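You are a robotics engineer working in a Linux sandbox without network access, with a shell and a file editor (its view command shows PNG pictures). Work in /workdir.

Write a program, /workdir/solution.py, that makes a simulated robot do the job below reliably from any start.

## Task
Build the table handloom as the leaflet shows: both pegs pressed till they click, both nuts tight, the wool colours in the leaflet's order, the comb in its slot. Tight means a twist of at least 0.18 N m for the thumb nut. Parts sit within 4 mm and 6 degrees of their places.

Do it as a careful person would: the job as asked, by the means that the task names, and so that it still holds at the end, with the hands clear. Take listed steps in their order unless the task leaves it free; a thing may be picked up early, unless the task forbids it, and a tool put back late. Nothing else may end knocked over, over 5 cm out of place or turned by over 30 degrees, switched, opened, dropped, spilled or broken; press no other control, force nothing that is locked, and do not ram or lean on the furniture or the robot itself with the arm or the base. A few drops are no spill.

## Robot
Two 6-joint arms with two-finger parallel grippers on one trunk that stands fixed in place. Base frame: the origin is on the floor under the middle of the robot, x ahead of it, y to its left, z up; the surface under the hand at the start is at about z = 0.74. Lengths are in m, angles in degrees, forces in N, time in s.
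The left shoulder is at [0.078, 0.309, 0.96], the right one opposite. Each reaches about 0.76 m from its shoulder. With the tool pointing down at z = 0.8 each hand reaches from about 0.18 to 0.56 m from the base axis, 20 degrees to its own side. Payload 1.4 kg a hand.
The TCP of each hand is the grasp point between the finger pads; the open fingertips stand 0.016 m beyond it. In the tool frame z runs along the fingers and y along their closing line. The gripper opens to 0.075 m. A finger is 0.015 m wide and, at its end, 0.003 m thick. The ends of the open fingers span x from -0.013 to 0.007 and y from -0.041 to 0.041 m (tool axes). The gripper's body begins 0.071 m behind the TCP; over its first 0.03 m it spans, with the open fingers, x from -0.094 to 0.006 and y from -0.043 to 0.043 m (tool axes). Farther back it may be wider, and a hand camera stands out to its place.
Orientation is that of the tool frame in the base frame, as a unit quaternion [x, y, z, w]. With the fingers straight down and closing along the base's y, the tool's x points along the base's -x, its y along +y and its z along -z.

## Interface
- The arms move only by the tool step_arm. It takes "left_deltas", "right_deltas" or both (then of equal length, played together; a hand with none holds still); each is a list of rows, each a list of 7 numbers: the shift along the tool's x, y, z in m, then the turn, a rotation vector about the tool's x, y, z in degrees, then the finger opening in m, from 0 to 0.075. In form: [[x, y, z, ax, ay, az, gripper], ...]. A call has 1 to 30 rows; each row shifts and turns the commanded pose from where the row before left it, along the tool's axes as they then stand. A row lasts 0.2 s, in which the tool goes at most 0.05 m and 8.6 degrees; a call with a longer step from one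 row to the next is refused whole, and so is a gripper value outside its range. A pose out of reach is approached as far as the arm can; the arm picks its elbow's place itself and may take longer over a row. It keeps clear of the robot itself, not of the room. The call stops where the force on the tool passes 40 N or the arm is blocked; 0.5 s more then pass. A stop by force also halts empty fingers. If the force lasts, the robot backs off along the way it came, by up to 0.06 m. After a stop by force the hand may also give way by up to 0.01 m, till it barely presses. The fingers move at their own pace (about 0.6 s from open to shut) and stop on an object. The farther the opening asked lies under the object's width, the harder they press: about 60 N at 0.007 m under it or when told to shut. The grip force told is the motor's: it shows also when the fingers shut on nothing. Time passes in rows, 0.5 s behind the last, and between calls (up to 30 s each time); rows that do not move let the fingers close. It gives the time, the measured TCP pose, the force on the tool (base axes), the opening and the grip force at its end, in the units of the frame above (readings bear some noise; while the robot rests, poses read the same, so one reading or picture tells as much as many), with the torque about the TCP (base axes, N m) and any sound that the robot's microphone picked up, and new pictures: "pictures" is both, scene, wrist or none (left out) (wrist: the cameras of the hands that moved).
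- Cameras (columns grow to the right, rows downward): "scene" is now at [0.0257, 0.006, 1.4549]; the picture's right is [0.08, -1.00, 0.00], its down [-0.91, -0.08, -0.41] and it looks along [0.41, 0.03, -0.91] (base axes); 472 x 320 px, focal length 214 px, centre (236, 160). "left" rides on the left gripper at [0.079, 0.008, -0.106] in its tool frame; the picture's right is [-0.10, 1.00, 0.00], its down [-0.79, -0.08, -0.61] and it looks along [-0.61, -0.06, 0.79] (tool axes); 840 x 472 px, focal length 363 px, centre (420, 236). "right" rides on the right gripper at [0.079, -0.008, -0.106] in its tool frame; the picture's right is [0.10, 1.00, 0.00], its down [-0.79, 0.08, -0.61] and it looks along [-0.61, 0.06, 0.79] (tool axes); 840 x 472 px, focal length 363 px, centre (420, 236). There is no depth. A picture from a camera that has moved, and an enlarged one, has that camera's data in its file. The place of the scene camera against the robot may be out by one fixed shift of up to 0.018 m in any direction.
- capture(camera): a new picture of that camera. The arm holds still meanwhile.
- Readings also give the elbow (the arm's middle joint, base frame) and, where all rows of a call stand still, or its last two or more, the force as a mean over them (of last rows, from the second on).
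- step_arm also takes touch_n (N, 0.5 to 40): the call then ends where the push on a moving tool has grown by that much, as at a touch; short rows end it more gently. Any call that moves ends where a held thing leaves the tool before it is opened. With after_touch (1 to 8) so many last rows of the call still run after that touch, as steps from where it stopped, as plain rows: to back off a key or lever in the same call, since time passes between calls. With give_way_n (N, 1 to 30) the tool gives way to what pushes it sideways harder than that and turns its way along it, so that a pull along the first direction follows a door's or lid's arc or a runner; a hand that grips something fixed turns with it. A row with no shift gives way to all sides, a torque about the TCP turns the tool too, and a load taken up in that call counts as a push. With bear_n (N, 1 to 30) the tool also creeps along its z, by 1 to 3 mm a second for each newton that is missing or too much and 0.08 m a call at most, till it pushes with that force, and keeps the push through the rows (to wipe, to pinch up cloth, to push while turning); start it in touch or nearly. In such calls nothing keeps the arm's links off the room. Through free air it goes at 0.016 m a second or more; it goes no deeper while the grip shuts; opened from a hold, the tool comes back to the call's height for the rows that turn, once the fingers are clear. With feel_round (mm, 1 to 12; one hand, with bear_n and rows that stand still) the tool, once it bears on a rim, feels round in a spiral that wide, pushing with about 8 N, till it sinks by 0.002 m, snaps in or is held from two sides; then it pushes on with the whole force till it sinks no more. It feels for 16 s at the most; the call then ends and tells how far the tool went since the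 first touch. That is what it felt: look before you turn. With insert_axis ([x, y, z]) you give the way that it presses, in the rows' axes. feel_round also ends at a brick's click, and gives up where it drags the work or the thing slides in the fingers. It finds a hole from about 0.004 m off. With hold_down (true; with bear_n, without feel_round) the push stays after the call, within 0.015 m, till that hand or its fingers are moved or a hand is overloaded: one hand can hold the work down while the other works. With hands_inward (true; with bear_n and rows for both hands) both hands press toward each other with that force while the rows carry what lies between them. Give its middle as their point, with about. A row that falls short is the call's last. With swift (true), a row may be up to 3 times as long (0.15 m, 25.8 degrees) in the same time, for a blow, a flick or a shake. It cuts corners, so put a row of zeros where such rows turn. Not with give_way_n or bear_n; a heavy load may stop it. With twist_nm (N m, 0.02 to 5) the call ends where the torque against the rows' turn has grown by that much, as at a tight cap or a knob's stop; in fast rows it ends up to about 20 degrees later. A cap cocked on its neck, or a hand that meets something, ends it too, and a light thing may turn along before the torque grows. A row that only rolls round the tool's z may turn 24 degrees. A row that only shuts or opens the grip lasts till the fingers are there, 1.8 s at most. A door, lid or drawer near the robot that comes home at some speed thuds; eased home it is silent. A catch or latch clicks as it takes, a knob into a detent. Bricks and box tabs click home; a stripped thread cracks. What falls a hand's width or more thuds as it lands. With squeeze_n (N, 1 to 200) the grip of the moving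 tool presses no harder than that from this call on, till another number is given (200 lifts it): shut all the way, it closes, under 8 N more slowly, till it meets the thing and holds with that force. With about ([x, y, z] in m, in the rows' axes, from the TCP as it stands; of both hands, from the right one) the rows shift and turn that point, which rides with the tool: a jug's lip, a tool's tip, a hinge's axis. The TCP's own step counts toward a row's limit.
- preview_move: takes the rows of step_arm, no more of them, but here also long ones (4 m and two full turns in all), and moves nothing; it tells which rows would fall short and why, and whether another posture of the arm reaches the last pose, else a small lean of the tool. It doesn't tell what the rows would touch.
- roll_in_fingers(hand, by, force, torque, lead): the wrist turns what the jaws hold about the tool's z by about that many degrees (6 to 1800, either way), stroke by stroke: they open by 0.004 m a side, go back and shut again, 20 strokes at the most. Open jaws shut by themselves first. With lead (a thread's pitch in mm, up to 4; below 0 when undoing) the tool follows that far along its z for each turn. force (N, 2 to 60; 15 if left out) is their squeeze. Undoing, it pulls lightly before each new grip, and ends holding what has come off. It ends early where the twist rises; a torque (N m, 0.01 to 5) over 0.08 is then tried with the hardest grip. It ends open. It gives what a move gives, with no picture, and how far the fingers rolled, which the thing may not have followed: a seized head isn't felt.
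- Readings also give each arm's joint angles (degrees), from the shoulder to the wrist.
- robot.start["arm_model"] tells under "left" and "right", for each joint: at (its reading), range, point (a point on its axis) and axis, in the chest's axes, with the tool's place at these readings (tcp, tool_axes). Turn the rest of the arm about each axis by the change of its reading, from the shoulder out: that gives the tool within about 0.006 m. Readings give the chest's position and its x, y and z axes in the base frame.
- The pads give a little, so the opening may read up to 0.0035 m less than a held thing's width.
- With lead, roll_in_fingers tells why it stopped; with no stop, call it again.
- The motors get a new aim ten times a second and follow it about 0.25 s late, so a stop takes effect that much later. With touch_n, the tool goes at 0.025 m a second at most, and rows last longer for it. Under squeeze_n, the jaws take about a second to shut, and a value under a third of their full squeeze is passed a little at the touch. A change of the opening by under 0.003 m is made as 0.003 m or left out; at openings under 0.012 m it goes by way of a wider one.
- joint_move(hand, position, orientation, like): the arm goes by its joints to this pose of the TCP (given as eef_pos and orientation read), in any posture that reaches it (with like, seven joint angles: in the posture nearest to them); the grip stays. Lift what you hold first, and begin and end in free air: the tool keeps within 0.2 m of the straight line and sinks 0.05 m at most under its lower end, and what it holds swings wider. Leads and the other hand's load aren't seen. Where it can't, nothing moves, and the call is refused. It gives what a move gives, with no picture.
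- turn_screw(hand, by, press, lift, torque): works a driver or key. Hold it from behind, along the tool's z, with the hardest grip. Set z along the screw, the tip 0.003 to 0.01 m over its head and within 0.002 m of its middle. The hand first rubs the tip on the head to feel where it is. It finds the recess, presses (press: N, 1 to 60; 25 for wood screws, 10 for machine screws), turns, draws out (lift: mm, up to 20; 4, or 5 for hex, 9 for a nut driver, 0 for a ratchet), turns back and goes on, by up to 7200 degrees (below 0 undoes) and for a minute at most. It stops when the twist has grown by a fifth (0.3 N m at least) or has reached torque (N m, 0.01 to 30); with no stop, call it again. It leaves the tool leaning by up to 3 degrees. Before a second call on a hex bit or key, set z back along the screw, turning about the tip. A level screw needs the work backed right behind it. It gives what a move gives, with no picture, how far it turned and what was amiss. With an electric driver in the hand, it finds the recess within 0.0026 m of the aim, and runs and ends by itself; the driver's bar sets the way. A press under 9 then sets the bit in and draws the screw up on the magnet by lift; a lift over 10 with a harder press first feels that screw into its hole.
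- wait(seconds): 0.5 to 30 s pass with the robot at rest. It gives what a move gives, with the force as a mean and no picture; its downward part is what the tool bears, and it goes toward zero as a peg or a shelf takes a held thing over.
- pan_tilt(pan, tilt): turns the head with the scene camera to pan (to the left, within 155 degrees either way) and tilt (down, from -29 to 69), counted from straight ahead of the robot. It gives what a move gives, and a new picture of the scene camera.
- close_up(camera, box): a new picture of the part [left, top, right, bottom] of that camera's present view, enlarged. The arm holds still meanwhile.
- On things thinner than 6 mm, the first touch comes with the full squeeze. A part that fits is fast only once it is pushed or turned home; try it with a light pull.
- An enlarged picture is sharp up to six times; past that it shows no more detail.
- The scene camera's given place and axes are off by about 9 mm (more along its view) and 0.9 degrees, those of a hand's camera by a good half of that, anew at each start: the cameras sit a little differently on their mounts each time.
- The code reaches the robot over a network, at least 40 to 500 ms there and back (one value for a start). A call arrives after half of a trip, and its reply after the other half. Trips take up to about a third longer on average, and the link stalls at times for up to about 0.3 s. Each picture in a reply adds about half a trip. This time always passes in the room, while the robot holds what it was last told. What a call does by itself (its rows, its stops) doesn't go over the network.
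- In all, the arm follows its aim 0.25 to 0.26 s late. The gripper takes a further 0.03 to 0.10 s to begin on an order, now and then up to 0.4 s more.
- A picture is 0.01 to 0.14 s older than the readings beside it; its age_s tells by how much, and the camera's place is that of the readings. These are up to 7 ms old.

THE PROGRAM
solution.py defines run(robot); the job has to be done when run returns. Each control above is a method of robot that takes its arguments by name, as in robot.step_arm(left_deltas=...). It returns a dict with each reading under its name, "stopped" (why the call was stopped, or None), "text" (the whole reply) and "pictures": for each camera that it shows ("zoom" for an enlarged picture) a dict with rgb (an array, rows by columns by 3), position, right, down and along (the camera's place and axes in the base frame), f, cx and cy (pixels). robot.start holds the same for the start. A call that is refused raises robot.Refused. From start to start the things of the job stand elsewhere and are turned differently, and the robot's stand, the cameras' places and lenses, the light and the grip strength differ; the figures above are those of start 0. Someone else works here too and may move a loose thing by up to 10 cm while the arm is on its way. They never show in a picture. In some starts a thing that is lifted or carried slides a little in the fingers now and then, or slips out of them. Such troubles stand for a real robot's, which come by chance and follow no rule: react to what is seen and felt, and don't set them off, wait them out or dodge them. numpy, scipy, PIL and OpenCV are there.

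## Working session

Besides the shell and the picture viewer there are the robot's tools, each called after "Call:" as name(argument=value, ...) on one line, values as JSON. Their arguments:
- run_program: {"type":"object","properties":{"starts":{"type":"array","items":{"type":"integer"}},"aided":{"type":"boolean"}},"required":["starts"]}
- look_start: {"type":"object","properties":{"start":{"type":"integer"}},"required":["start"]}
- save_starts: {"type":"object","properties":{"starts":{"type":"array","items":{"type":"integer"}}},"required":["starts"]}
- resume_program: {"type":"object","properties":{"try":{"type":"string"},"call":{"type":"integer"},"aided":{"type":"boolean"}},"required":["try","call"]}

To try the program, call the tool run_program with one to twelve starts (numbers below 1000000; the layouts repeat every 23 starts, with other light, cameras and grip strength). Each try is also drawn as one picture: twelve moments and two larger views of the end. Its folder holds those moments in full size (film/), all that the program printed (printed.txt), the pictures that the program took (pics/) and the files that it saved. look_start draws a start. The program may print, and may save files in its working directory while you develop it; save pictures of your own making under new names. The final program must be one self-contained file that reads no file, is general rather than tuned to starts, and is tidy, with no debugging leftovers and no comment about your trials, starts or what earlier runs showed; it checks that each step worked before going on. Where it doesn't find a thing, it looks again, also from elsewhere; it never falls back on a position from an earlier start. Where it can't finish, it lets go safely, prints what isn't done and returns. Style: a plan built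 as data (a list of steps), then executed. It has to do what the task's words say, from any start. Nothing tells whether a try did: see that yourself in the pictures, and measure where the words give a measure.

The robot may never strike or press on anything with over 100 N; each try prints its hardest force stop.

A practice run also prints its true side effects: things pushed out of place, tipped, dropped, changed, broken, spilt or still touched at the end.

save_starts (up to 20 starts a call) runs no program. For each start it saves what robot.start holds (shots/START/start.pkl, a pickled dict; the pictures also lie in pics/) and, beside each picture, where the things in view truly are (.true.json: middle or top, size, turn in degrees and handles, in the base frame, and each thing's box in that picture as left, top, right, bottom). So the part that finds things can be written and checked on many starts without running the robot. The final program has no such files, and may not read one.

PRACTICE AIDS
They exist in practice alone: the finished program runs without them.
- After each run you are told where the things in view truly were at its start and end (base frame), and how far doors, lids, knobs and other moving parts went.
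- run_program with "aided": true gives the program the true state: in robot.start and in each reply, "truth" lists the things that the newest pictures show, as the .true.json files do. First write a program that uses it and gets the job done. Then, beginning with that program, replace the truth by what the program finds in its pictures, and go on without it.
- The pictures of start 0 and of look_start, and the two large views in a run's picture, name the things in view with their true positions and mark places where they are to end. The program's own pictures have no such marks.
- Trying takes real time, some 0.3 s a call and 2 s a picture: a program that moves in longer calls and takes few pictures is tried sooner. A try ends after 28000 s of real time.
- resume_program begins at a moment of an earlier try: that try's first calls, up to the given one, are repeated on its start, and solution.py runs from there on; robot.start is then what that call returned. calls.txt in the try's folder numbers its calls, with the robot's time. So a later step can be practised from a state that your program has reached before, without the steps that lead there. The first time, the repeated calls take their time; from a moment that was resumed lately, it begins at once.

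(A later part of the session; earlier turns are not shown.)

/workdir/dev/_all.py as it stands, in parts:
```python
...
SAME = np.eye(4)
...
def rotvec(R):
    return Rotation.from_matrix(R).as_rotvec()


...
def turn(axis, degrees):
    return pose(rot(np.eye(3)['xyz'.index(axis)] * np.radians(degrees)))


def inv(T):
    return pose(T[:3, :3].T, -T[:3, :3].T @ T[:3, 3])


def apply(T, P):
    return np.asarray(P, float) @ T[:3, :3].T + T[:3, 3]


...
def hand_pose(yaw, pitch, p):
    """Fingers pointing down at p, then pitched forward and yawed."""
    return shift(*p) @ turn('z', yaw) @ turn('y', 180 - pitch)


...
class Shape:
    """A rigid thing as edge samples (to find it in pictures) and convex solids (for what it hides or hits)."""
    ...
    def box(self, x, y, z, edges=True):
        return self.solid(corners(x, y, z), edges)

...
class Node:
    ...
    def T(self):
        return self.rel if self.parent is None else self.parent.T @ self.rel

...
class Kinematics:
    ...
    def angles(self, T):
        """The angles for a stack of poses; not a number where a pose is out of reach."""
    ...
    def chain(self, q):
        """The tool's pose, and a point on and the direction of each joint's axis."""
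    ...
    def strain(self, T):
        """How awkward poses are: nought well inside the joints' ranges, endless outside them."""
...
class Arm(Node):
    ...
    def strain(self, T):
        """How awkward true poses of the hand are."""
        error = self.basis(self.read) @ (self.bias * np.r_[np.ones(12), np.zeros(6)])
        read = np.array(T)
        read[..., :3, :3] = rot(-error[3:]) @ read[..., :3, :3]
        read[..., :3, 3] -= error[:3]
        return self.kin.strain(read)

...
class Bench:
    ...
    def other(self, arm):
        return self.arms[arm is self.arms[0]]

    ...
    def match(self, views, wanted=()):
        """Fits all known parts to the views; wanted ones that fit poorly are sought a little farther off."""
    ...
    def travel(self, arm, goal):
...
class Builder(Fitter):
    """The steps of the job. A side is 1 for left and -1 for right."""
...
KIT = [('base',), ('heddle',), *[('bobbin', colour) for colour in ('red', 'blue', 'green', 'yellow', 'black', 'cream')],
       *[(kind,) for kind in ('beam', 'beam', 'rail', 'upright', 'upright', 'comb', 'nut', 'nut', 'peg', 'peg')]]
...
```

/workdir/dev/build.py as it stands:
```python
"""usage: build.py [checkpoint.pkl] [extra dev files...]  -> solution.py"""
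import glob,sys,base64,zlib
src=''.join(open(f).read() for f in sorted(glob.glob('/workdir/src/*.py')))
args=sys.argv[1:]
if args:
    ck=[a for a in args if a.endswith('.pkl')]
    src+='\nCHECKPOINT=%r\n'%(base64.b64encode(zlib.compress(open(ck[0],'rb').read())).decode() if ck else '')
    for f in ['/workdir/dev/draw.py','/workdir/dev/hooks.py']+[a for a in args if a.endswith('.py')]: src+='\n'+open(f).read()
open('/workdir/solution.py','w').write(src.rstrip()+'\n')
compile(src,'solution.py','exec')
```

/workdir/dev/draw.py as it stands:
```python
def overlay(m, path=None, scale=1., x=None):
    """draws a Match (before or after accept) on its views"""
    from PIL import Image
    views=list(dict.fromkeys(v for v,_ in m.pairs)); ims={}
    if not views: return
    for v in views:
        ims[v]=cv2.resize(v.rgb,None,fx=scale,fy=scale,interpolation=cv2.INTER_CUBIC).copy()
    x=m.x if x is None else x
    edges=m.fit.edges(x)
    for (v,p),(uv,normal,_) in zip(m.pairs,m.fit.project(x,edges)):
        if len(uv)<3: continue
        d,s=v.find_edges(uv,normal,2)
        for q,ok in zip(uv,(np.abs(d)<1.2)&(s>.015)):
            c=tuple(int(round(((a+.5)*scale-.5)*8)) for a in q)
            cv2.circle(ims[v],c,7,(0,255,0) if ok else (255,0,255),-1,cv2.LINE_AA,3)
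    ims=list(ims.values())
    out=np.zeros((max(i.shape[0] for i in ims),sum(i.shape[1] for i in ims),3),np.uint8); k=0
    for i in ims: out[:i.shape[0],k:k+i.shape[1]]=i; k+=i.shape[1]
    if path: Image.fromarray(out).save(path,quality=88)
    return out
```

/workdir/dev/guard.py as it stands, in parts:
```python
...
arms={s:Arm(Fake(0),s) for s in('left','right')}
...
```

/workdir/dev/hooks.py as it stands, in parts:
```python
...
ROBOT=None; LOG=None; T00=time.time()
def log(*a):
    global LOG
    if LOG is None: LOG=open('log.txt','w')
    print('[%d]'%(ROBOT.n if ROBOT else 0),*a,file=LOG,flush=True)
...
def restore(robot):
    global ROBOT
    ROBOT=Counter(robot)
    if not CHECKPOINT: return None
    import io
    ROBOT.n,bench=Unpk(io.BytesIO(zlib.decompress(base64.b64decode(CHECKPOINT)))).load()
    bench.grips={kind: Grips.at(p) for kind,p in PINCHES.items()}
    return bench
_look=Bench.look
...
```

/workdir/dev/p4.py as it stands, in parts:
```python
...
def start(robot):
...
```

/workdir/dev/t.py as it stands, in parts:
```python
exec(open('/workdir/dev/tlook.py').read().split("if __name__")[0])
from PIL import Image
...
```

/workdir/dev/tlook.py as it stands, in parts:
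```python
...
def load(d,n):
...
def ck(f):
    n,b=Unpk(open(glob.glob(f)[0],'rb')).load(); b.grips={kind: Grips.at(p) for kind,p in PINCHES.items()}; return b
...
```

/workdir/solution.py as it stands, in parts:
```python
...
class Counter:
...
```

```bash
cd /workdir && cat src/20_shapes.py src/35_node.py; cat dev/dry.py dev/tlook.py dev/hooks.py
```

```text
# ---------------------------------------------------------------- shapes

def corners(x, y, z):
    return list(itertools.product(x, y, z))


class Shape:
    """A rigid thing as edge samples (to find it in pictures) and convex solids (for what it hides or hits)."""

    def __init__(self, step=.003):
        self.step, self.cones, self.solids = step, [], []
        self.edges, self.skin = np.zeros((0, 12)), np.zeros((0, 3))
        self.sharp = np.inf   # the edges from this one on are rounded, and show only as outlines

    def line(self, a, b, n1, n2):
        """An edge from a to b between faces with these normals."""
        a, b = np.array(a, float), np.array(b, float)
        steps = norm(b - a) / self.step
        n = int(np.clip(steps, 1, 10 + steps / 3))
        P = a + (b - a) * ((np.arange(n) + .5) / n)[:, None]
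        self.edges = np.vstack([self.edges, np.c_[P, np.tile(np.r_[unit(b - a), n1, n2], (n, 1))]])
        return self

    def solid(self, points, edges=True):
        points = np.array(points, float)
        hull = ConvexHull(points)
        planes, skin = hull.equations, [self.skin, points[hull.vertices]]
        self.solids.append(np.unique(planes.round(6), axis=0))
        for i, triangle in enumerate(hull.simplices):
            for k, j in enumerate(hull.neighbors[i]):
                if j > i and planes[i, :3] @ planes[j, :3] < .99:
                    a, b = points[np.delete(triangle, k)]
                    skin.append(np.linspace(a, b, int(norm(b - a) / .012) + 2)[1:-1])
                    if edges:
                        self.line(a, b, planes[i, :3], planes[j, :3])
        self.skin = np.vstack(skin)
        self.middle = (self.skin.min(0) + self.skin.max(0)) / 2
        self.radius = np.linalg.norm(self.skin - self.middle, axis=1).max()
        counts = [len(s) for s in self.solids]
        self.planes, self.first = np.vstack(self.solids), np.cumsum([0] + counts[:-1])
        return self

    def box(self, x, y, z, edges=True):
        return self.solid(corners(x, y, z), edges)

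    def ring(self, T, r, z, side, face):
        n = int(np.clip(9 * r / self.step, 12, 40))
        a = (np.arange(n) + .5) * 2 * np.pi / n
        out, R = np.c_[np.cos(a), np.sin(a), 0 * a], T[:3, :3].T
        normals = [(out * m[0] + UP * m[1]) @ R for m in (side, face)]
        self.edges = np.vstack([self.edges, np.c_[apply(T, out * r + UP * z), np.cross(UP, out) @ R, *normals]])
        return self

    def lathe(self, profile, T=np.eye(4), bore=0.):
        """A turned body; the profile lists (radius, height) from the foot up."""
        profile = np.array(profile, float)
        normals = [(0, -1)] + [(b, -a) for a, b in unit(np.diff(profile, axis=0))] + [(0, 1)]
        for i, (r, z) in enumerate(profile):
            if np.dot(normals[i], normals[i + 1]) < .6:
                self.ring(T, r, z, normals[i], normals[i + 1])
            if i and z > profile[i - 1, 1] + 1e-5:
                self.cones.append((T, *profile[i - 1], r, z))
                around = np.arange(10) * np.pi / 5
                rims = [(q * np.cos(b), q * np.sin(b), h) for q, h in profile[i - 1:i + 1] for b in around]
                self.solid(apply(T, rims), False)
        if bore:
            self.ring(T, bore, profile[-1, 1], (0, 1), (0, 1))
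        return self

    def pocket(self, x, y, z):
        c = [(x[0], y[0], z), (x[1], y[0], z), (x[1], y[1], z), (x[0], y[1], z)]
        for i in range(4):
            self.line(c[i - 1], c[i], UP, UP)
        return self

    def distance(self, P):
        """How far the points are outside the shape, at least."""
        heights = P @ self.planes[:, :3].T + self.planes[:, 3]
        return np.maximum.reduceat(heights, self.first, axis=1).min(1)

    def hides(self, P, eye, margin):
        """Which of the points the shape, grown by the margin, hides from the eye."""
        hidden = np.zeros(len(P), bool)
        near = np.linalg.norm(np.cross(unit(eye - P), self.middle - P), axis=1) < self.radius + 2 * abs(margin)
        if near.any():
            P = P[near]
            rate = (eye - P) @ self.planes[:, :3].T
            t = (margin - P @ self.planes[:, :3].T - self.planes[:, 3]) / np.where(rate == 0, 1e-12, rate)
            enter = np.maximum.reduceat(np.where(rate < 0, t, 0), self.first, axis=1)
            leave = np.minimum.reduceat(np.where(rate >= 0, t, 1), self.first, axis=1)
            hidden[near] = (np.maximum(enter, 0) < np.minimum(leave, 1)).any(1)
        return hidden

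    def outline(self, eye):
        """Points, directions and weights of the edges that an eye at this place sees."""
        E = self.edges
        sight = unit(eye - E[:, :3])
        a, b = (sight * E[:, 6:9]).sum(1), (sight * E[:, 9:12]).sum(1)
        keep = np.where(np.arange(len(E)) < self.sharp, np.maximum(a, b) > .1, a * b < 0)
        P, D, W = [E[keep, :3]], [E[keep, 3:6]], [np.where(np.minimum(a, b) < 0, 1, .7)[keep]]
        for T, r0, z0, r1, z1 in self.cones:
            e = apply(inv(T), eye)
            c = (r0 + (r1 - r0) / (z1 - z0) * (e[2] - z0)) / max(np.hypot(e[0], e[1]), 1e-9)
            if abs(c) < .98:
                n = int(np.clip((z1 - z0) / self.step * 1.3, 1, 12))
                for side in np.arctan2(e[1], e[0]) + np.arccos(c) * np.array([-1, 1]):
                    p0, p1 = apply(T, [(r * np.cos(side), r * np.sin(side), z) for r, z in ((r0, z0), (r1, z1))])
                    P.append(p0 + (p1 - p0) * ((np.arange(n) + .5) / n)[:, None])
                    D.append(np.tile(unit(p1 - p0), (n, 1)))
                    W.append(np.ones(n))
        P, D, W = np.vstack(P), np.vstack(D), np.concatenate(W)
        seen = ~self.hides(P, eye, -.0003) if self.solids else np.ones(len(P), bool)
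        return P[seen], D[seen], W[seen]


def clearance(a, A, b, B):
    """About how far shape a at pose A is from shape b at pose B (below zero: they overlap)."""
    T = inv(B) @ A
    apart = norm(apply(T, a.middle) - b.middle) - a.radius - b.radius
    if apart > .03:
        return apart
    least = .03
    for one, other, U in ((a, b, T), (b, a, inv(T))):
        P = apply(U, one.skin)
        P = P[np.linalg.norm(P - other.middle, axis=1) < other.radius + .03]
        if len(P):
            least = min(least, other.distance(P).min())
    return least


# The loom's frame: origin under the middle of the base, x to the back, y to the left, z up.
DECK = .036                      # top of the base
FOOT = .007                      # floor of the mortises
POST = .1662                     # an upright's length without its stud
STUD = .0258                     # the length of the stud on top of it
POST_X, POST_Y = .035, .11       # the mortises' middles
PEG_X, PEG_Y = -.060, .085       # the pins for the pegs
THREAD, PITCH = .006, .001       # how far over the rail a nut meets the thread, and its way for each turn
TIGHT = .18                      # the twist of a tight nut, in N m
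SLOT_X, SLOT = -.062, .029       # the comb's slot and its depth
SPINE = .004                     # how far the comb's spine, which is stouter than its teeth, goes into the slot
SEATS = .0497 + .044 * np.arange(3)   # floors of an upright's hooks, over its foot
SEAT_X = -.027                   # middle of a hook, from the middle of the upright
RAIL = .014                      # the rail's thickness
PIN_Y = .027 * (2.5 - np.arange(6))   # the bobbins' pins, from left to right


def base_shape():
    s = Shape(.004).box((-.078, .078), (-.132, .132), (0, DECK))
    s.step = .002
    for k in (-1, 1):
        s.pocket(POST_X + np.array([-.0155, .0155]), k * POST_Y + np.array([-.0084, .0084]), DECK)
        s.lathe([(.0039, DECK), (.0039, .052), (.0031, .054)], shift(PEG_X, k * PEG_Y))
    return s.pocket(SLOT_X + np.array([-.0056, .0056]), (-.0232, .0232), DECK)


def upright_shape():
    y = (-.008, .008)
    s = Shape().solid(corners((-.015, .015), y, (.005, POST)) + corners((-.0135, .0135), (-.0065, .0065), (0,)))
    for z in SEATS:
        s.box((-.042, -.015), y, (z - .0073, z)).box((-.021, -.015), y, (z, z + .009))
        s.solid(corners((-.042, -.033), y, (z, z + .010)) + corners((-.042, -.0365), y, (z + .0135,)))
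    return s.lathe([(.003, POST), (.003, POST + STUD)])


def rail_shape():
    s = Shape().box((-.0117, .0117), (-.099, .099), (0, RAIL))
    for k in (-1, 1):
        s.lathe([(.016, 0), (.016, RAIL)], shift(y=k * POST_Y), .0033)
    for y in PIN_Y:
        s.lathe([(.0029, RAIL), (.0029, .0385), (.002, .04)], shift(y=y))
    return s


def rod_shape(r):
    a, reach = (np.arange(8) + .5) * np.pi / 4, r / np.cos(np.pi / 8)
    s = Shape().solid([(reach * np.cos(b), y, reach * np.sin(b)) for b in a for y in (-.1, .1)])
    for k in (-1, 1):
        s.lathe([(.005, .1), (.005, .1248)], turn('x', 90 * k))
    return s


def peg_shape():
    s = Shape(.002).lathe([(.011, 0), (.011, .02), (.0077, .026), (.0077, .038), (.011, .042), (.011, .046), (.006, .049)])
    return s.ring(SAME, .011, .02, (1, 0), (.88, .48)).ring(SAME, .0077, .026, (1, 0), (1, 0))


def comb_shape(teeth):
    s = Shape(.005 if len(teeth) > 1 else .002)
    for y in teeth:
        s.box((-.004, .004), y, (0, .0264))
    s.step = .002
    s.box((-.0047, .0047), (-.0216, .0216), (.0264, .0358))
    s.sharp, rounding = len(s.edges), .0036 * unit([way for way in corners(*[(-1, 0, 1)] * 3) if any(way)])
    return s.solid([p + way for p in corners((-.0054, .0054), (-.0053, .0053), (.0394, .0814)) for way in rounding])


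SHAPES = {
    'base': base_shape(),
    'upright': upright_shape(),
    'rail': rail_shape(),
    'beam': rod_shape(.0115),
    'heddle': rod_shape(.008),
    'comb': comb_shape([(y - .0015, y + .0015) for y in np.linspace(-.0205, .0205, 8)]),
    'nut': Shape(.002).lathe([(.008, 0), (.008, .0058), (.0146, .0058), (.0146, .018)], bore=.00325),
    'peg': peg_shape(),
    'bobbin': Shape(.002).lathe([(.0114, 0), (.0114, .0032), (.0109, .0032), (.0109, .0328), (.0114, .0328), (.0114, .036)],
                                bore=.0034),
}
SMALL = ('nut', 'peg', 'bobbin')
# How far fitted parts may still wobble, in mm and degrees.
SETTLED = {'upright': (.5, .6), 'rail': (.7, .4), 'beam': (.7, (.2, 3, .2)), 'heddle': (.7, (.2, 3, .2)), 'bobbin': (.4, 0)}
FROM_AFAR = dict(SHAPES, comb=comb_shape([(-.022, .022)]))


def finger_outline(width):
    """The edges of the fingers as the hand's own camera sees them, in the tool's frame."""
    s = Shape(.002)
    eye = unit((.079, 0, -.106))
    for k in (-1, 1):
        V = np.array([(7.6, 1.9, 13), (7.7, 6.6, -13.9), (8.5, 24.6, -59), (5.5, 0, 15.4), (-7.8, -.2, 13.1), (-43.7, 1.1, -32.3)])
        V = (V / 1000 + (0, width / 2, 0)) * (1, k, 1)
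        for a, b in ((0, 1), (1, 2), (3, 4), (4, 5), (0, 3)):
            s.line(V[a], V[b], eye, -eye)
    return s


def gripper_shape(width, camera):
    """The fingers and the gripper's body in the tool's frame; with the camera, also all that lies behind them."""
    s = Shape()
    sections = [((-.008, .007), .0025, .0155), ((-.030, .008), .007, -.014), ((-.070, .0085), .025, -.059), ((-.094, .0085), .029, -.071)]
    for k in (-1, 1):
        rims = [corners(x, (k * width / 2, k * (width / 2 + thick)), (z,)) for x, thick, z in sections]
        for a, b in zip(rims, rims[1:]):
            s.solid(a + b, False)
    s.box((-.094, .0085), (-.045, .045), (-.101, -.061), False)
    if camera:
        s.box((-.082, -.006), (-.038, .038), (-.21, -.101), False)
        s.box((-.01, .08), (-.012, .012), (-.135, -.108), False).box((.064, .108), (-.024, .024), (-.138, -.092), False)
    return s


# ---------------------------------------------------------------- what is where

def spread(mm, degrees, lever=(0, 0, 0)):
    """A square root of a pose's covariance; the turns are about a point that lies the lever behind its origin."""
    M = np.eye(6)
    M[:3, 3:] = -skew(lever)
    sizes = np.r_[np.ones(3) * mm / 1000, np.radians(np.ones(3) * degrees)]
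    return (M * sizes)[:, sizes > 0]


class Node:
    """Something with a pose (rel) on a parent, or in the room if it has none, and a doubt about that pose."""

    parent, rel, root = None, None, np.zeros((6, 0))

    @property
    def T(self):
        return self.rel if self.parent is None else self.parent.T @ self.rel

    def line(self):
        return (self.parent.line() if self.parent else []) + [self]

    def doubt(self):
        return self.root

    def learn(self, root, x, cov):
        self.rel = nudge(self.rel, root @ x)


"""kinematic dry run of the whole plan on saved surveys"""
exec(open('/workdir/dev/lib.py').read())
import traceback
class Dry:
    class Refused(Exception): pass
    def __init__(s,n):
        s.start=pickle.load(open(f'/workdir/shots/{n}/start.pkl','rb')); s.d=pickle.load(open(f'/workdir/runs/009_start{n}/survey.pkl','rb'))
        s.T={k:pose(Rotation.from_quat(s.start[k+'_orientation']).as_matrix(),s.start[k+'_eef_pos']) for k in('left','right')}
        s.w=dict(left=.075,right=.075); s.floor=dict(left=0.02,right=0.02); s.rows=0; s.bad=0
    def reply(s):
        r=dict(stopped=None,text='heard: snap')
        for k in s.T: r.update({k+'_eef_pos':s.T[k][:3,3],k+'_orientation':Rotation.from_matrix(s.T[k][:3,:3]).as_quat(),k+'_gripper_width':s.w[k],k+'_ft_force':[0,0,0],k+'_torque':[0,0,0]})
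        return r
    def step_arm(s,**kw):
        assert len({len(v) for k,v in kw.items() if 'deltas' in k})==1
        for k in s.T:
            rows=kw.get(k+'_deltas',[]); assert len(rows)<=30
            for row in rows:
                assert norm(row[:3])<=.05 and norm(row[3:6])<=8.6 and 0<=row[6]<=.075,row
                s.T[k]=s.T[k]@pose(rot(np.radians(row[3:6])),row[:3]); s.w[k]=row[6] or s.floor[k]; s.rows+=1
                kin=s.b.arms[k=='right'].kin; q=kin.angles(s.T[k])
                if np.isnan(q).any() or (q<kin.limits[:,0]).any() or (q>kin.limits[:,1]).any(): s.bad+=1
        return s.reply()
    def pan_tilt(s,**kw): return dict(pictures=dict(scene=s.d['full']))
class M:
    def share(s,p,l=None): return 100,1.
    def misses(s,*a): return False
_S=Survey.__init__
KINDS=dict(stand_upright='upright',press_peg='peg',lay_rail='rail',set_nut='nut',set_bobbin='bobbin',slot_comb='comb')
def fall(b,step,notes,rng):
    b.fell=None; kind=step[1] if step[0]=='hang_rod' else KINDS.get(step[0])
    if not kind: return
    part=b.loose(kind,step[1] if kind=='bobbin' else None); rests=RESTS[kind][1]
    for _ in range(300):
        i=rng.integers(len(rests)) if kind not in SMALL else rng.integers(1,len(rests))
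        spot=part.middle+(b.base.middle-part.middle)*rng.uniform(0,1)+rng.normal(size=3)*.04
        L=apply(inv(b.base.T),spot); spot[2]=TABLE+(DECK if abs(L[0])<.078 and abs(L[1])<.132 else 0)+.0005
        R=rests[i][0]; x,y,_=apply(R,part.shape.middle)
        T=shift(*spot)@turn('z',rng.uniform(0,360))@shift(-x,-y,-apply(R,part.shape.skin)[:,2].min())@R
        if spot[0]>b.edge+.02 and Obstacles(b.fixtures(part)).clearance([(part.shape,T)])>0:
            b.fell=part,part.T; part.lay(T); notes.append('[%d %d,%d%s]'%(i,*apply(inv(b.base.T),spot)[:2]*1000,'D'*int(spot[2]>TABLE+.01))); return
def dry(n,seed=None):
    r=Dry(n); cache=f'/workdir/dev/dry{n}.pkl'
    Survey.__init__=lambda s,lens,picture=None:_S(s,lens,stitch(r.d['tiles']))
    b=r.b=Builder(r,KIT); Lens.view=lambda *a:None; b.look=lambda *a:M()
    if os.path.exists(cache):
        find=Survey.find; known=pickle.load(open(cache,'rb'))
        Survey.find=lambda s,part,*a:part.lay(known[b.parts.index(part)]); b.take_stock(); Survey.find=find
    else:
        b.take_stock(); pickle.dump([p.T for p in b.parts],open(cache,'wb'))
    for arm in b.arms: arm.opening=.075
    for p in b.parts: p.T0=p.T
    pinch=b.pinch
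    def p2(arm,part,grip,force=60):
        r.floor[arm.side]=grip.widths[0]-.001; pinch(arm,part,grip,force); notes.append('%s%d'%(arm.side[0],angle(arm.T[:3,2],-UP)))
    b.pinch=p2
    Arm.pressing=lambda s,T,p,f:s.reading_for(T)
    watch=b.watch
    def w2(arm,focus,eye,coming):
        notes.append('@%d'%angle(coming[-1][:3,2],-UP)); watch(arm,focus,eye,coming); notes.append('w%d'%(100*norm(arm.lens.T[:3,3]-b.focus)))
    b.watch=w2
    def tighten(side):
        nut,arm=b.placed['nut',side],b.arms[side<0]; seat=b.nut_seat(side); G,stroke=b.nut_grip(arm,nut,seat); arm.opening=.041
        b.travel(b.other(arm),b.other(arm).home); b.travel(arm,shift(z=THREAD)@seat@G@shift(z=-BACK)); notes.append('%d/%d'%(angle(G[:3,2],-UP),stroke)); nut.put(b.base,seat,0,0)
    b.tighten_nut=tighten
    route=b.route
    def r2(arm,goal):
        t=time.time(); p=route(arm,goal); t=time.time()-t
        if t>3 or p is None or len(p)>70: notes.append('<%s %ds %s>'%(arm.side[0],t,p and len(p)))
        return p
    b.route=r2
    out=[]; t0=time.time(); rng=np.random.default_rng([n,seed or 0])
    for step in PLAN[2:-1]:
        notes=[]; t=time.time(); bad=r.bad
        try:
            if seed is not None: fall(b,step,notes,rng)
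            getattr(b,step[0])(*step[1:])
        except Trouble as e:
            if seed is not None and b.fell and not b.fell[0].carrier:
                out.append('\n   failed %s %s %s\n'%(step,notes,e)); b.fell[0].lay(b.fell[1]); [p.lay(p.T0) for p in b.parts if p.kind==b.fell[0].kind and not p.fitted]; getattr(b,step[0])(*step[1:]); continue
            out.append('\n   FAILED %s %s %s'%(step,notes,e)); break
        if step[0]=='draw_base': notes.append('%d,%d'%tuple(b.base.T[:2,3]*1000))
        out.append(step[0].split('_')[1][:3]+':'+' '.join(notes)+('(%ds)'%(time.time()-t) if time.time()-t>12 else '')+(' BAD%d'%(r.bad-bad) if r.bad>bad else ''))
    print(n,'%ds'%(time.time()-t0),' | '.join(out),flush=True)
    return b
if __name__=='__main__':
    for n in sys.argv[1:]: dry(*map(int,n.split(':')))
"""replays saved looks: tlook.py run_dir [numbers]"""
exec(open('/workdir/dev/lib.py').read()); CHECKPOINT=''
exec(open('/workdir/dev/draw.py').read()); exec(open('/workdir/dev/hooks.py').read())
def load(d,n):
    n,b=Unpk(open(glob.glob(f'{d}/ck_{n:03d}_look.pkl')[0],'rb')).load()
    lenses={l.name:l for l in [a.lens for a in b.arms]+[b.head]}
    views=[]
    for e in pickle.load(open(f'{d}/v{n:03d}.pkl','rb')):
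        v=View.__new__(View); v.rgb=e['rgb'] if 'rgb' in e else cv2.imdecode(e['png'],1); v.f,v.c,v.lens=e['f'],e['c'],lenses[e['lens']]; v.size=np.array(v.rgb.shape[1::-1]); v.cache={}; views.append(v)
    for p in b.known:
        if not hasattr(p,'leeway'): p.lay(p.T)
    return b,views
if __name__=='__main__':
  d=sys.argv[1]
  for n in list(map(int,sys.argv[2:])) or sorted(int(f[-7:-4]) for f in glob.glob(d+'/v???.pkl')):
    b,views=load(d,n); t=time.time(); before={p:p.rel for p in b.known}
    m=b.match(views); overlay(m,f'v/o{n:03d}.jpg')
    print(n,'%.1fs'%(time.time()-t),' '.join('%s:%s=%d/%.2f'%(v.lens.name[0],p.name.split()[0],*q) for (v,p),q in zip(m.pairs,m.quality) if q[0]>=15),'|',[(p.name,gap(T,p.rel)*MM) for p,T in before.items() if T is not p.rel])
def ck(f):
    n,b=Unpk(open(glob.glob(f)[0],'rb')).load(); b.grips={kind: Grips.at(p) for kind,p in PINCHES.items()}; return b
def why(b,arm,T,lim=.025):
    ob=b.obstacles(arm); names=[p.name for p in b.known if not p.carrier]+['trunk','leaflet']+['other%d'%i for i in range(9)]
    for j,(shape,U) in enumerate(b.bodies(arm,T)):
        print('   body',j,'height %.3f'%(apply(U,shape.skin)[:,2].min()-TABLE),[(names[i],float(round(clearance(shape,U,*e),3))) for i,e in enumerate(ob.entries) if clearance(shape,U,*e)<lim])

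# ================================================================ development hooks
import pickle, base64, zlib, time, os, sys, traceback
np.set_printoptions(precision=1,suppress=True,linewidth=200)
MM=np.array([1e3,1e3,1e3,57.3,57.3,57.3])
class Counter:
    def __init__(s,robot,n=0): s.r,s.n,s.start,s.Refused=robot,n,robot.start,robot.Refused; s.truth={}
    def __getattr__(s,k):
        if k.startswith('__'): raise AttributeError(k)
        f=getattr(s.r,k)
        def call(*a,**kw):
            s.n+=1
            try: r=f(*a,**kw)
            except s.Refused as e:
                log('REFUSED',k,str(e)[:300]); raise
            opts={a:b for a,b in kw.items() if 'deltas' not in a and a!='box'}
            if k in('step_arm','roll_in_fingers') and (opts or r['stopped']) or 'out of reach' in r['text'] and k=='step_arm' or 'sound' in r['text'] or 'heard' in r['text']:
                log('  call',s.n,k,opts,'|',' / '.join(l for l in r['text'].split('\n') if not l.startswith(('left_','right_','left joints','right joints','chest','head pan','pictures','clock')))[:400])
            s.last=r
            return r
        return call
ROBOT=None; LOG=None; T00=time.time()
def log(*a):
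    global LOG
    if LOG is None: LOG=open('log.txt','w')
    print('[%d]'%(ROBOT.n if ROBOT else 0),*a,file=LOG,flush=True)
class Pk(pickle.Pickler):
    def persistent_id(s,o):
        if isinstance(o,Counter): return 'robot'
        if isinstance(o,Shape):
            for k,v in SHAPES.items():
                if v is o: return 'shape:'+k
        if isinstance(o,type) and globals().get(o.__name__) is o: return 'class:'+o.__name__
class Unpk(pickle.Unpickler):
    def persistent_load(s,i): return ROBOT if i=='robot' else SHAPES[i[6:]] if i.startswith('shape:') else globals()[i[6:]]
def checkpoint(bench,tag,say=1):
    for a in bench.arms: a.shapes={}
    for l in [a.lens for a in bench.arms]+[bench.head]:
        if l: l.frame.rgb=None; l.frame.cache={}
    sv,gr,job=bench.survey,bench.grips,bench.job; bench.survey=bench.grips=bench.job=None
    with open('ck_%03d_%s.pkl'%(ROBOT.n,tag),'wb') as f: Pk(f).dump((ROBOT.n,bench))
    bench.survey,bench.grips,bench.job=sv,gr,job
    if say: log('=== checkpoint',tag,'real %.0fs cpu %.0fs'%(time.time()-T00,time.process_time()))
def restore(robot):
    global ROBOT
    ROBOT=Counter(robot)
    if not CHECKPOINT: return None
    import io
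    ROBOT.n,bench=Unpk(io.BytesIO(zlib.decompress(base64.b64decode(CHECKPOINT)))).load()
    bench.grips={kind: Grips.at(p) for kind,p in PINCHES.items()}
    return bench
_look=Bench.look
def look(self,views,*wanted):
    before={n:n.rel for n in self.arms+self.known}
    name='%03d'%ROBOT.n
    if SAVE_VIEWS:
        pickle.dump([dict(png=cv2.imencode('.png',v.rgb)[1],f=v.f,c=v.c,lens=v.lens.name) for v in views],open('v%s.pkl'%name,'wb')); checkpoint(self,'look',0)
    m=self.match(views,wanted); ok=all(m.sees(p) for p in wanted)
    if m.pairs: overlay(m,'o%s.jpg'%name)
    if ok: m.accept()
    log('look',name,[v.lens.name for v in views],'OK' if ok else 'FAILED','|',' '.join('%s:%s=%d/%.2f'%(v.lens.name[0],p.name.split()[0],*q) for (v,p),q in zip(m.pairs,m.quality) if q[0]>=15 and (p in wanted or p.carrier or p is self.base or q[1]<.7)))
    if ok: log('     ',' '.join('%s%s'%(getattr(n,'side',None) or n.name.split()[0],gap(T,n.rel)*MM) for n,T in before.items() if n in m.nodes and (n in wanted or n in self.arms or n.carrier or n is self.base)))
    return m if ok else None
Bench.look=look
SAVE_VIEWS=True

def lg(arm,tag=''):
    log('   ',tag,arm.side,'read-aim',gap(arm.aim,arm.read)*MM,'F',arm.force,'w %.1f'%(arm.width*1e3))
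```

```bash
cd /workdir && ls runs | tail -12; grep -h -o "the arm would meet[^\"]*" runs/031_start*/log.txt | sort | uniq -c | sort -rn | head; grep -E 'TROUBLE' runs/031_start10/log.txt | cut -c1-420 | head -4
```

```text
028_start6
028_start7
029_start4
030_start0
031_start10
031_start11
031_start29
031_start3
031_start4
031_start6
031_start8
031_start9
     20 the arm would meet the robot's body; short by 0.005 m and 1.0 degrees)
     20 the arm would meet the robot's body; short by 0.003 m and 1.0 degrees)
     14 the arm would meet the robot's body; short by 0.004 m and 1.0 degrees)
     10 the arm would meet the robot's body; short by 0.006 m and 1.0 degrees)
      6 the arm would meet the robot's body; short by 0.007 m and 2.0 degrees)
      4 the arm would meet the robot's body; short by 0.009 m and 1.0 degrees)
      4 the arm would meet the robot's body; short by 0.006 m and 2.0 degrees)
      4 the arm would meet the robot's body; short by 0.005 m and 2.0 degrees)
      4 the arm would meet the robot's body; short by 0.004 m and 0.0 degrees)
      4 the arm would meet the robot's body; short by 0.003 m and 2.0 degrees)
[250] !!! TROUBLE Trouble("the left arm was stopped: out of reach, approached as far as the arm can: row 17 (row 17: the arm would meet the robot's body; short by 0.004 m and 0.0 degrees)") check:1444 <- watch:1325 <- placing:1911 <- __enter__:141 <- press_peg:2045
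[259] !!! TROUBLE Trouble("the left arm was stopped: out of reach, approached as far as the arm can: row 17 (row 17: the arm would meet the robot's body; short by 0.003 m and 1.0 degrees)") check:1444 <- watch:1325 <- placing:1911 <- __enter__:141 <- press_peg:2045
[269] !!! TROUBLE Trouble("the left arm was stopped: out of reach, approached as far as the arm can: row 9 (row 9: the arm would meet the robot's body; short by 0.003 m and 1.0 degrees)") check:1444 <- watch:1325 <- placing:1911 <- __enter__:141 <- press_peg:2045
[279] !!! TROUBLE Trouble("the left arm was stopped: out of reach, approached as far as the arm can: row 13 (row 13: the arm would meet the robot's body; short by 0.003 m and 0.0 degrees)") check:1444 <- watch:1325 <- placing:1911 <- __enter__:141 <- press_peg:2045
```

```bash
cd /workdir && cat dev/guard.py dev/lib.py; cat > dev/body.py <<'EOF'
import sys; sys.argv=['x']
src=open('/workdir/dev/tlook.py').read().replace("__name__=='__main__'","False"); exec(src)
import re as _re
for run in ('031_start10','031_start3','031_start8','031_start29'):
    calls=open(f'runs/{run}/log.txt').read().split('\n')
    ns=[int(_re.match(r'\[(\d+)\]',l)[1]) for l in calls if "TROUBLE" in l and 'robot\'s body' in l]
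    cks=sorted((int(os.path.basename(f).split('_')[1]),f) for f in glob.glob(f'runs/{run}/ck_*_look.pkl'))
    for n in ns[:5]:
        f=[f for k,f in cks if k>n]
        if not f: continue
        b=ck(f[0]); arm=b.arms[0]; q=arm.kin.angles(arm.read); T=arm.read
        _,p,ax=arm.kin.chain(q)
        np.set_printoptions(precision=3)
        print(run,n,np.degrees(q).round(0),'tcp',T[:3,3],'cam',apply(T,(.079,0,-.106)),'body',apply(T,(-.04,0,-.15)),'wrist',p[4],'neck',p[3],'elbow',p[2])
EOF
python dev/body.py
```

```text
exec(open('/workdir/dev/lib.py').read())
import collections
d=pickle.load(open('/workdir/runs/030_start0/guard.pkl','rb'))
arms={s:Arm(Fake(0),s) for s in('left','right')}
names=['hand','upper','fore','neck','wrist']
def bodies(a,T): return [(a.gripper(.06),T)]+a.limbs(T)
def clr(a,A,b,B):
    T=inv(B)@A
    return min(b.distance(apply(T,a.skin)).min(),a.distance(apply(inv(T),b.skin)).min())
def closest(s,T,U):
    one,two=arms[s],arms['left' if s=='right' else 'right']
    return min((clr(*a,*b),*sorted((names[i],names[j]))) for i,a in enumerate(bodies(one,T)) for j,b in enumerate(bodies(two,U)))
if __name__=='__main__':
  out=collections.defaultdict(list); ok=[]
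  for s,T,p,t in d:
    m=re.search(r'row (\d+): the arm',t)
    if m:
        k=int(m[1])-1; a,b=closest(s,T,p[k-1]),closest(s,T,p[k])
        out[b[1:]].append(int(500*(a[0]+b[0])))
    else: ok.append(int(1000*min(closest(s,T,U)[0] for U in p[-8:])))
  for k,v in out.items(): print(k,len(v),sorted(v)[::max(1,len(v)//25)],max(v))
  print(sorted(ok)[::4])
import glob, pickle, sys, time, os
_src=''.join(open(f).read() for f in sorted(glob.glob('/workdir/src/*.py')))
exec(compile(_src,'/workdir/dev/_all.py','exec')); open('/workdir/dev/_all.py','w').write(_src)
np.set_printoptions(precision=2,suppress=True,linewidth=170)
class Fake:
    def __init__(s,n): s.start=pickle.load(open(f'/workdir/shots/{n}/start.pkl','rb'))
031_start10 250 [-25. -54. 136.  64.  19.  -0.] tcp [0.204 0.291 0.996] cam [0.079 0.312 1.033] body [0.14  0.268 1.135] wrist [0.132 0.266 1.15 ] neck [0.094 0.284 1.211] elbow [-0.116  0.384  1.113]
031_start10 259 [-26. -48. 137.  71.  27.  -0.] tcp [0.188 0.323 0.979] cam [0.069 0.326 1.039] body [0.148 0.265 1.118] wrist [0.143 0.259 1.133] neck [0.12  0.271 1.202] elbow [-0.099  0.378  1.136]
031_start10 269 [-79. -51. 136.  81.  37. -48.] tcp [0.149 0.236 0.981] cam [0.028 0.276 1.015] body [0.082 0.231 1.121] wrist [0.074 0.231 1.136] neck [0.07  0.249 1.208] elbow [0.023 0.482 1.125]
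031_start10 279 [ -9. -52. 142.  63.   5.  16.] tcp [0.191 0.307 0.954] cam [0.077 0.338 1.014] body [0.153 0.289 1.103] wrist [0.149 0.287 1.119] neck [0.115 0.292 1.185] elbow [-0.127  0.328  1.121]
031_start10 288 [-13. -50. 139.  66.  17.   7.] tcp [0.191 0.325 0.968] cam [0.073 0.329 1.028] body [0.155 0.284 1.113] wrist [0.151 0.279 1.129] neck [0.12  0.286 1.196] elbow [-0.117  0.34   1.13 ]
031_start3 270 [-38. -45. 135.  65.  20.  -4.] tcp [0.202 0.258 0.98 ] cam [0.088 0.295 1.035] body [0.152 0.235 1.126] wrist [0.147 0.232 1.141] neck [0.121 0.252 1.208] elbow [-0.071  0.403  1.147]
031_start3 279 [-33. -44. 135.  64.  18.  -2.] tcp [0.206 0.267 0.978] cam [0.091 0.299 1.034] body [0.16  0.242 1.124] wrist [0.155 0.239 1.14 ] neck [0.128 0.256 1.207] elbow [-0.078  0.39   1.149]
031_start3 288 [-37. -45. 135.  64.  19.  -4.] tcp [0.204 0.256 0.98 ] cam [0.089 0.292 1.034] body [0.155 0.235 1.126] wrist [0.149 0.233 1.142] neck [0.123 0.253 1.208] elbow [-0.072  0.4    1.148]
031_start3 297 [  4. -59. 146.  58. -32.  38.] tcp [0.204 0.246 0.962] cam [0.108 0.336 0.979] body [0.144 0.3   1.095] wrist [0.138 0.306 1.11 ] neck [0.095 0.303 1.17 ] elbow [-0.146  0.285  1.096]
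031_start3 306 [  2. -59. 145.  58. -30.  37.] tcp [0.201 0.245 0.962] cam [0.107 0.335 0.981] body [0.144 0.298 1.096] wrist [0.138 0.304 1.111] neck [0.096 0.302 1.171] elbow [-0.145  0.291  1.097]
031_start8 259 [-10. -44. 134.  67.  13.  -3.] tcp [0.198 0.312 0.974] cam [0.082 0.304 1.037] body [0.171 0.284 1.124] wrist [0.168 0.281 1.141] neck [0.139 0.286 1.209] elbow [-0.102  0.328  1.149]
031_start8 268 [-26. -49. 135.  67.  10. -13.] tcp [0.187 0.258 0.976] cam [0.069 0.277 1.032] body [0.151 0.258 1.127] wrist [0.147 0.258 1.144] neck [0.117 0.272 1.21 ] elbow [-0.1    0.378  1.135]
031_start8 275 [-26. -48. 135.  67.  10. -13.] tcp [0.188 0.258 0.976] cam [0.069 0.277 1.032] body [0.151 0.258 1.127] wrist [0.147 0.258 1.143] neck [0.117 0.272 1.21 ] elbow [-0.1    0.377  1.135]
031_start8 284 [-22. -50. 135.  66.   9. -13.] tcp [0.192 0.262 0.98 ] cam [0.071 0.276 1.032] body [0.151 0.264 1.13 ] wrist [0.146 0.265 1.146] neck [0.112 0.278 1.211] elbow [-0.109  0.369  1.13 ]
031_start8 365 [-54. -47. 141.  58.  16. -29.] tcp [0.171 0.192 0.951] cam [0.057 0.236 1.   ] body [0.13  0.209 1.1  ] wrist [0.126 0.211 1.116] neck [0.106 0.238 1.181] elbow [-0.042  0.438  1.141]
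031_start29 247 [-26. -45. 135.  59.  17. -13.] tcp [0.223 0.266 0.98 ] cam [0.099 0.273 1.024] body [0.171 0.25  1.125] wrist [0.165 0.249 1.141] neck [0.131 0.265 1.205] elbow [-0.089  0.373  1.147]
031_start29 279 [-28. -47. 137.  56.  12. -12.] tcp [0.221 0.241 0.98 ] cam [0.098 0.266 1.02 ] body [0.166 0.245 1.125] wrist [0.16  0.246 1.14 ] neck [0.123 0.266 1.202] elbow [-0.092  0.382  1.14 ]
031_start29 308 [-16. -46. 135.  59.  12.  -3.] tcp [0.225 0.286 0.983] cam [0.101 0.295 1.029] body [0.175 0.27  1.129] wrist [0.169 0.269 1.145] neck [0.132 0.279 1.208] elbow [-0.103  0.347  1.144]
031_start29 317 [-41. -47. 140.  51.  19. -21.] tcp [0.223 0.209 0.973] cam [0.097 0.238 1.003] body [0.157 0.22  1.113] wrist [0.149 0.221 1.128] neck [0.116 0.25  1.188] elbow [-0.069  0.414  1.141]
031_start29 326 [ -5. -40. 137.  57.   6.   7.] tcp [0.229 0.308 0.96 ] cam [0.111 0.317 1.02 ] body [0.195 0.29  1.111] wrist [0.191 0.288 1.127] neck [0.158 0.291 1.193] elbow [-0.091  0.313  1.161]
```

```bash
cd /workdir && python - <<'EOF'
import pickle,numpy as np
s=pickle.load(open('shots/0/start.pkl','rb'))
np.set_printoptions(precision=3,suppress=True)
m=s['arm_model']['left']
for k,v in m.items(): print(k,np.array(v))
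EOF
grep -rh -A3 preview runs/*/log.txt | head -5; ls runs/031_start10 | grep -v -E '^(ck_|v[0-9]|o[0-9])'
```

```text
at [-26.28   5.02   0.   102.07  72.86  90.47 -26.31]
range [[-148.  173.]
 [ -88.  118.]
 [   0.    0.]
 [   2.  175.]
 [ -88.   88.]
 [   2.  178.]
 [-118.  118.]]
point [[ 0.06   0.3   -0.041]
 [ 0.078  0.309  0.   ]
 [ 0.078  0.309  0.   ]
 [ 0.099  0.319  0.263]
 [ 0.324  0.43   0.248]
 [ 0.36   0.448  0.174]
 [ 0.324  0.431  0.139]]
axis [[ 0.     0.    -1.   ]
 [-0.443  0.897  0.   ]
 [ 0.     0.     0.   ]
 [-0.443  0.897  0.   ]
 [-0.443  0.897  0.   ]
 [ 0.897  0.443  0.001]
 [ 0.003 -0.008  1.   ]]
slides [False False False False False False False]
tcp [0.28  0.432 0.008]
tool_axes [[-1.     0.001  0.003]
 [ 0.001  1.     0.008]
 [-0.003  0.008 -1.   ]]
calls.txt
film
film.png
log.txt
pics
printed.txt
solution.py
```

```bash
cd /workdir && tail -40 runs/030_start0/solution.py; python - <<'EOF'
import pickle,collections,re
d=pickle.load(open('/workdir/runs/030_start0/guard.pkl','rb'))
c=collections.Counter(re.sub(r'[\d.]+','#',t)[:330] for s,T,p,t in d)
for k,v in c.most_common(5): print(v,k)
EOF
```

```text
    if SAVE_VIEWS:
        pickle.dump([dict(png=cv2.imencode('.png',v.rgb)[1],f=v.f,c=v.c,lens=v.lens.name) for v in views],open('v%s.pkl'%name,'wb')); checkpoint(self,'look',0)
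    m=self.match(views,wanted); ok=all(m.sees(p) for p in wanted)
    if m.pairs: overlay(m,'o%s.jpg'%name)
    if ok: m.accept()
    log('look',name,[v.lens.name for v in views],'OK' if ok else 'FAILED','|',' '.join('%s:%s=%d/%.2f'%(v.lens.name[0],p.name.split()[0],*q) for (v,p),q in zip(m.pairs,m.quality) if q[0]>=15 and (p in wanted or p.carrier or p is self.base or q[1]<.7)))
    if ok: log('     ',' '.join('%s%s'%(getattr(n,'side',None) or n.name.split()[0],gap(T,n.rel)*MM) for n,T in before.items() if n in m.nodes and (n in wanted or n in self.arms or n.carrier or n is self.base)))
    return m if ok else None
Bench.look=look
SAVE_VIEWS=True

def lg(arm,tag=''):
    log('   ',tag,arm.side,'read-aim',gap(arm.aim,arm.read)*MM,'F',arm.force,'w %.1f'%(arm.width*1e3))


def run(robot):
    restore(robot); b=Builder(ROBOT,KIT); rng=np.random.default_rng(1); data=[]
    b.furniture.append((Shape().box((.25,.7),(-.7,.7),(.7,.8),False),SAME))
    for arm in b.arms: b.travel(arm,arm.home)
    for k in range(8):
        one,two=b.arms if k%2==0 else b.arms[::-1]
        b.travel(two,two.home)
        while True:
            T=hand_pose(-one.sign*rng.uniform(-20,130),rng.uniform(-10,75),(rng.uniform(.28,.42),one.sign*rng.uniform(-.05,.15),rng.uniform(.88,1.)))
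            if one.strain(T[None])[0]<1.5 and b.room(one,T,b.obstacles(one))>.02: break
        b.travel(one,T); b.travel(two,hand_pose(-two.sign*40,20,(.33,two.sign*.33,1.0)))
        ob=Obstacles(b.bodies(one,one.T)+one.limbs(one.T)[:1])
        for j in range(45):
            while True:
                G=hand_pose(-two.sign*rng.uniform(-40,140),rng.uniform(-30,85),(rng.uniform(.25,.48),rng.uniform(-.2,.2),rng.uniform(.82,1.1)))
                if np.isfinite(two.strain(G[None])[0]) and -.04<ob.clearance(b.bodies(two,G))<0: break
            q0,q1=two.kin.angles(np.array([two.read,G])); path=[two.kin.chain(q0+(q1-q0)*s)[0] for s in np.r_[np.linspace(0,.5,6)[1:],np.linspace(.5,1,26)[1:]]]
            rows=[];P=two.aim
            for U in path:
                D=inv(P)@U; rows.append([float(v) for v in (*D[:3,3],*np.degrees(rotvec(D[:3,:3])),.05)]); P=U
            try: r=robot.preview_move(**{two.side+'_deltas':rows})
            except robot.Refused as e: log('refused',e); continue
            data.append((one.side,one.read,path,r['text']))
            if j<2: log(r['text'][:500],list(r))
    pickle.dump(data,open('guard.pkl','wb'))
79 every row is in reach
7 left hand would fall short: row #, #, #, #, #, #, #, # (row #: the arm would meet the other arm; short by # m and # degrees; no clear posture reaches the last pose from here)
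6 right hand would fall short: row #, #, #, # (row #: the arm would meet the other arm; short by # m and # degrees; no clear posture reaches the last pose from here; it does with the tool turned by [#, #, #] degrees about the base axes)
5 right hand would fall short: row # (row #: the arm would meet the other arm; short by # m and # degrees; no clear posture reaches the last pose from here; it does with the tool turned by [-#, #, #] degrees about the base axes)
5 left hand would fall short: row #, #, #, #, #, #, # (row #: the arm would meet the other arm; short by # m and # degrees; no clear posture reaches the last pose from here; it does with the tool turned by [-#, -#, #] degrees about the base axes)
```

```bash
cd /workdir && cat > dev/p10.py <<'EOF'

def run(robot):
    restore(robot); b=Builder(ROBOT,KIT); rng=np.random.default_rng(1); data=[]
    b.furniture.append((Shape().box((.25,.7),(-.7,.7),(.7,.8),False),SAME))
    for arm in b.arms: b.travel(arm,arm.home)
    for k,(y,yaw) in enumerate([(.53,0),(.3,0),(.1,-40),(.53,0),(.3,0),(.1,-40)]):
        arm=b.arms[k//3]; b.travel(b.other(arm),b.other(arm).home)
        if k%3: b.travel(arm,hand_pose(yaw*arm.sign,10,(.33,y*arm.sign,.97)))
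        for j in range(90):
            while True:
                G=hand_pose(-arm.sign*rng.uniform(-90,180),rng.uniform(-40,85),(rng.uniform(.05,.3),arm.sign*rng.uniform(-.15,.5),rng.uniform(.78,1.2)))@turn('x',rng.normal()*20)
                if np.isfinite(arm.strain(G[None])[0]): break
            q0,q1=arm.kin.angles(np.array([arm.read,G])); path=[arm.kin.chain(q0+(q1-q0)*s)[0] for s in np.linspace(0,1,31)[1:]]
            rows=[];P=arm.aim
            for U in path:
                D=inv(P)@U; rows.append([float(v) for v in (*D[:3,3],*np.degrees(rotvec(D[:3,:3])),.075)]); P=U
            try: r=robot.preview_move(**{arm.side+'_deltas':rows})
            except robot.Refused as e: log('refused',e); continue
            data.append((arm.side,arm.read,path,r['text']))
    pickle.dump(data,open('guard.pkl','wb'))
EOF
python dev/build.py dev/p10.py
```

```text
(no output)
```

Call:
run_program(starts=[0], aided=true)

```text
start 0: the program ran to its end; ended at 157 s after 548 calls; force stops 0; side effects: none; picture: runs/032_start0/film.png
truly, at the start (base frame, m): loom base middle [0.548, 0.055, 0.767], turned -99.0 degrees; warp beam middle [0.501, -0.165, 0.757], turned -1.0 degrees; red heddle rod middle [0.501, -0.212, 0.754], turned -1.0 degrees; warp beam middle [0.5, -0.258, 0.757], turned -1.0 degrees; loom upright middle [0.547, 0.465, 0.754], turned -93.0 degrees; loom upright middle [0.537, 0.377, 0.754], turned -93.0 degrees; bobbin rail middle [0.489, 0.286, 0.766], turned -7.0 degrees; red wool bobbin middle [0.604, -0.314, 0.764], turned -91.0 degrees; blue wool bobbin middle [0.444, -0.311, 0.764], turned -91.0 degrees; cream wool bobbin middle [0.523, -0.373, 0.764], turned -91.0 degrees; green wool bobbin middle [0.603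, -0.374, 0.764], turned -91.0 degrees; yellow wool bobbin middle [0.443, -0.372, 0.764], turned -91.0 degrees; black wool bobbin middle [0.524, -0.312, 0.764], turned -91.0 degrees; small beating comb middle [0.371, 0.392, 0.755], turned 173.0 degrees; warping peg middle [0.364, -0.31, 0.77], turned -91.0 degrees; thumb nut middle [0.369, 0.496, 0.755], turned -97.0 degrees
truly, at the end (base frame, m): loom base middle [0.548, 0.055, 0.767], turned -99.0 degrees; warp beam middle [0.501, -0.165, 0.757], turned -1.0 degrees; red heddle rod middle [0.501, -0.212, 0.754], turned -1.0 degrees; warp beam middle [0.5, -0.258, 0.757], turned -1.0 degrees; loom upright middle [0.547, 0.465, 0.754], turned -93.0 degrees; loom upright middle [0.537, 0.377, 0.754], turned -93.0 degrees; bobbin rail middle [0.489, 0.286, 0.766], turned -7.0 degrees; red wool bobbin middle [0.604, -0.314, 0.764], turned -91.0 degrees; cream wool bobbin middle [0.523, -0.373, 0.764], turned -91.0 degrees; green wool bobbin middle [0.603, -0.374, 0.764], turned -91.0 degrees; yellow wool bobbin middle [0.443, -0.372, 0.764], turned -91.0 degrees; black wool bobbin middle [0.524, -0.312, 0.764], turned -91.0 degrees; small beating comb middle [0.371, 0.392, 0.755], turned 173.0 degrees; warping peg middle [0.364, -0.31, 0.77], turned -91.0 degrees; thumb nut middle [0.369, 0.496, 0.755], turned -97.0 degrees; warping peg middle [0.363, -0.37, 0.77], turned -91.0 degrees
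```

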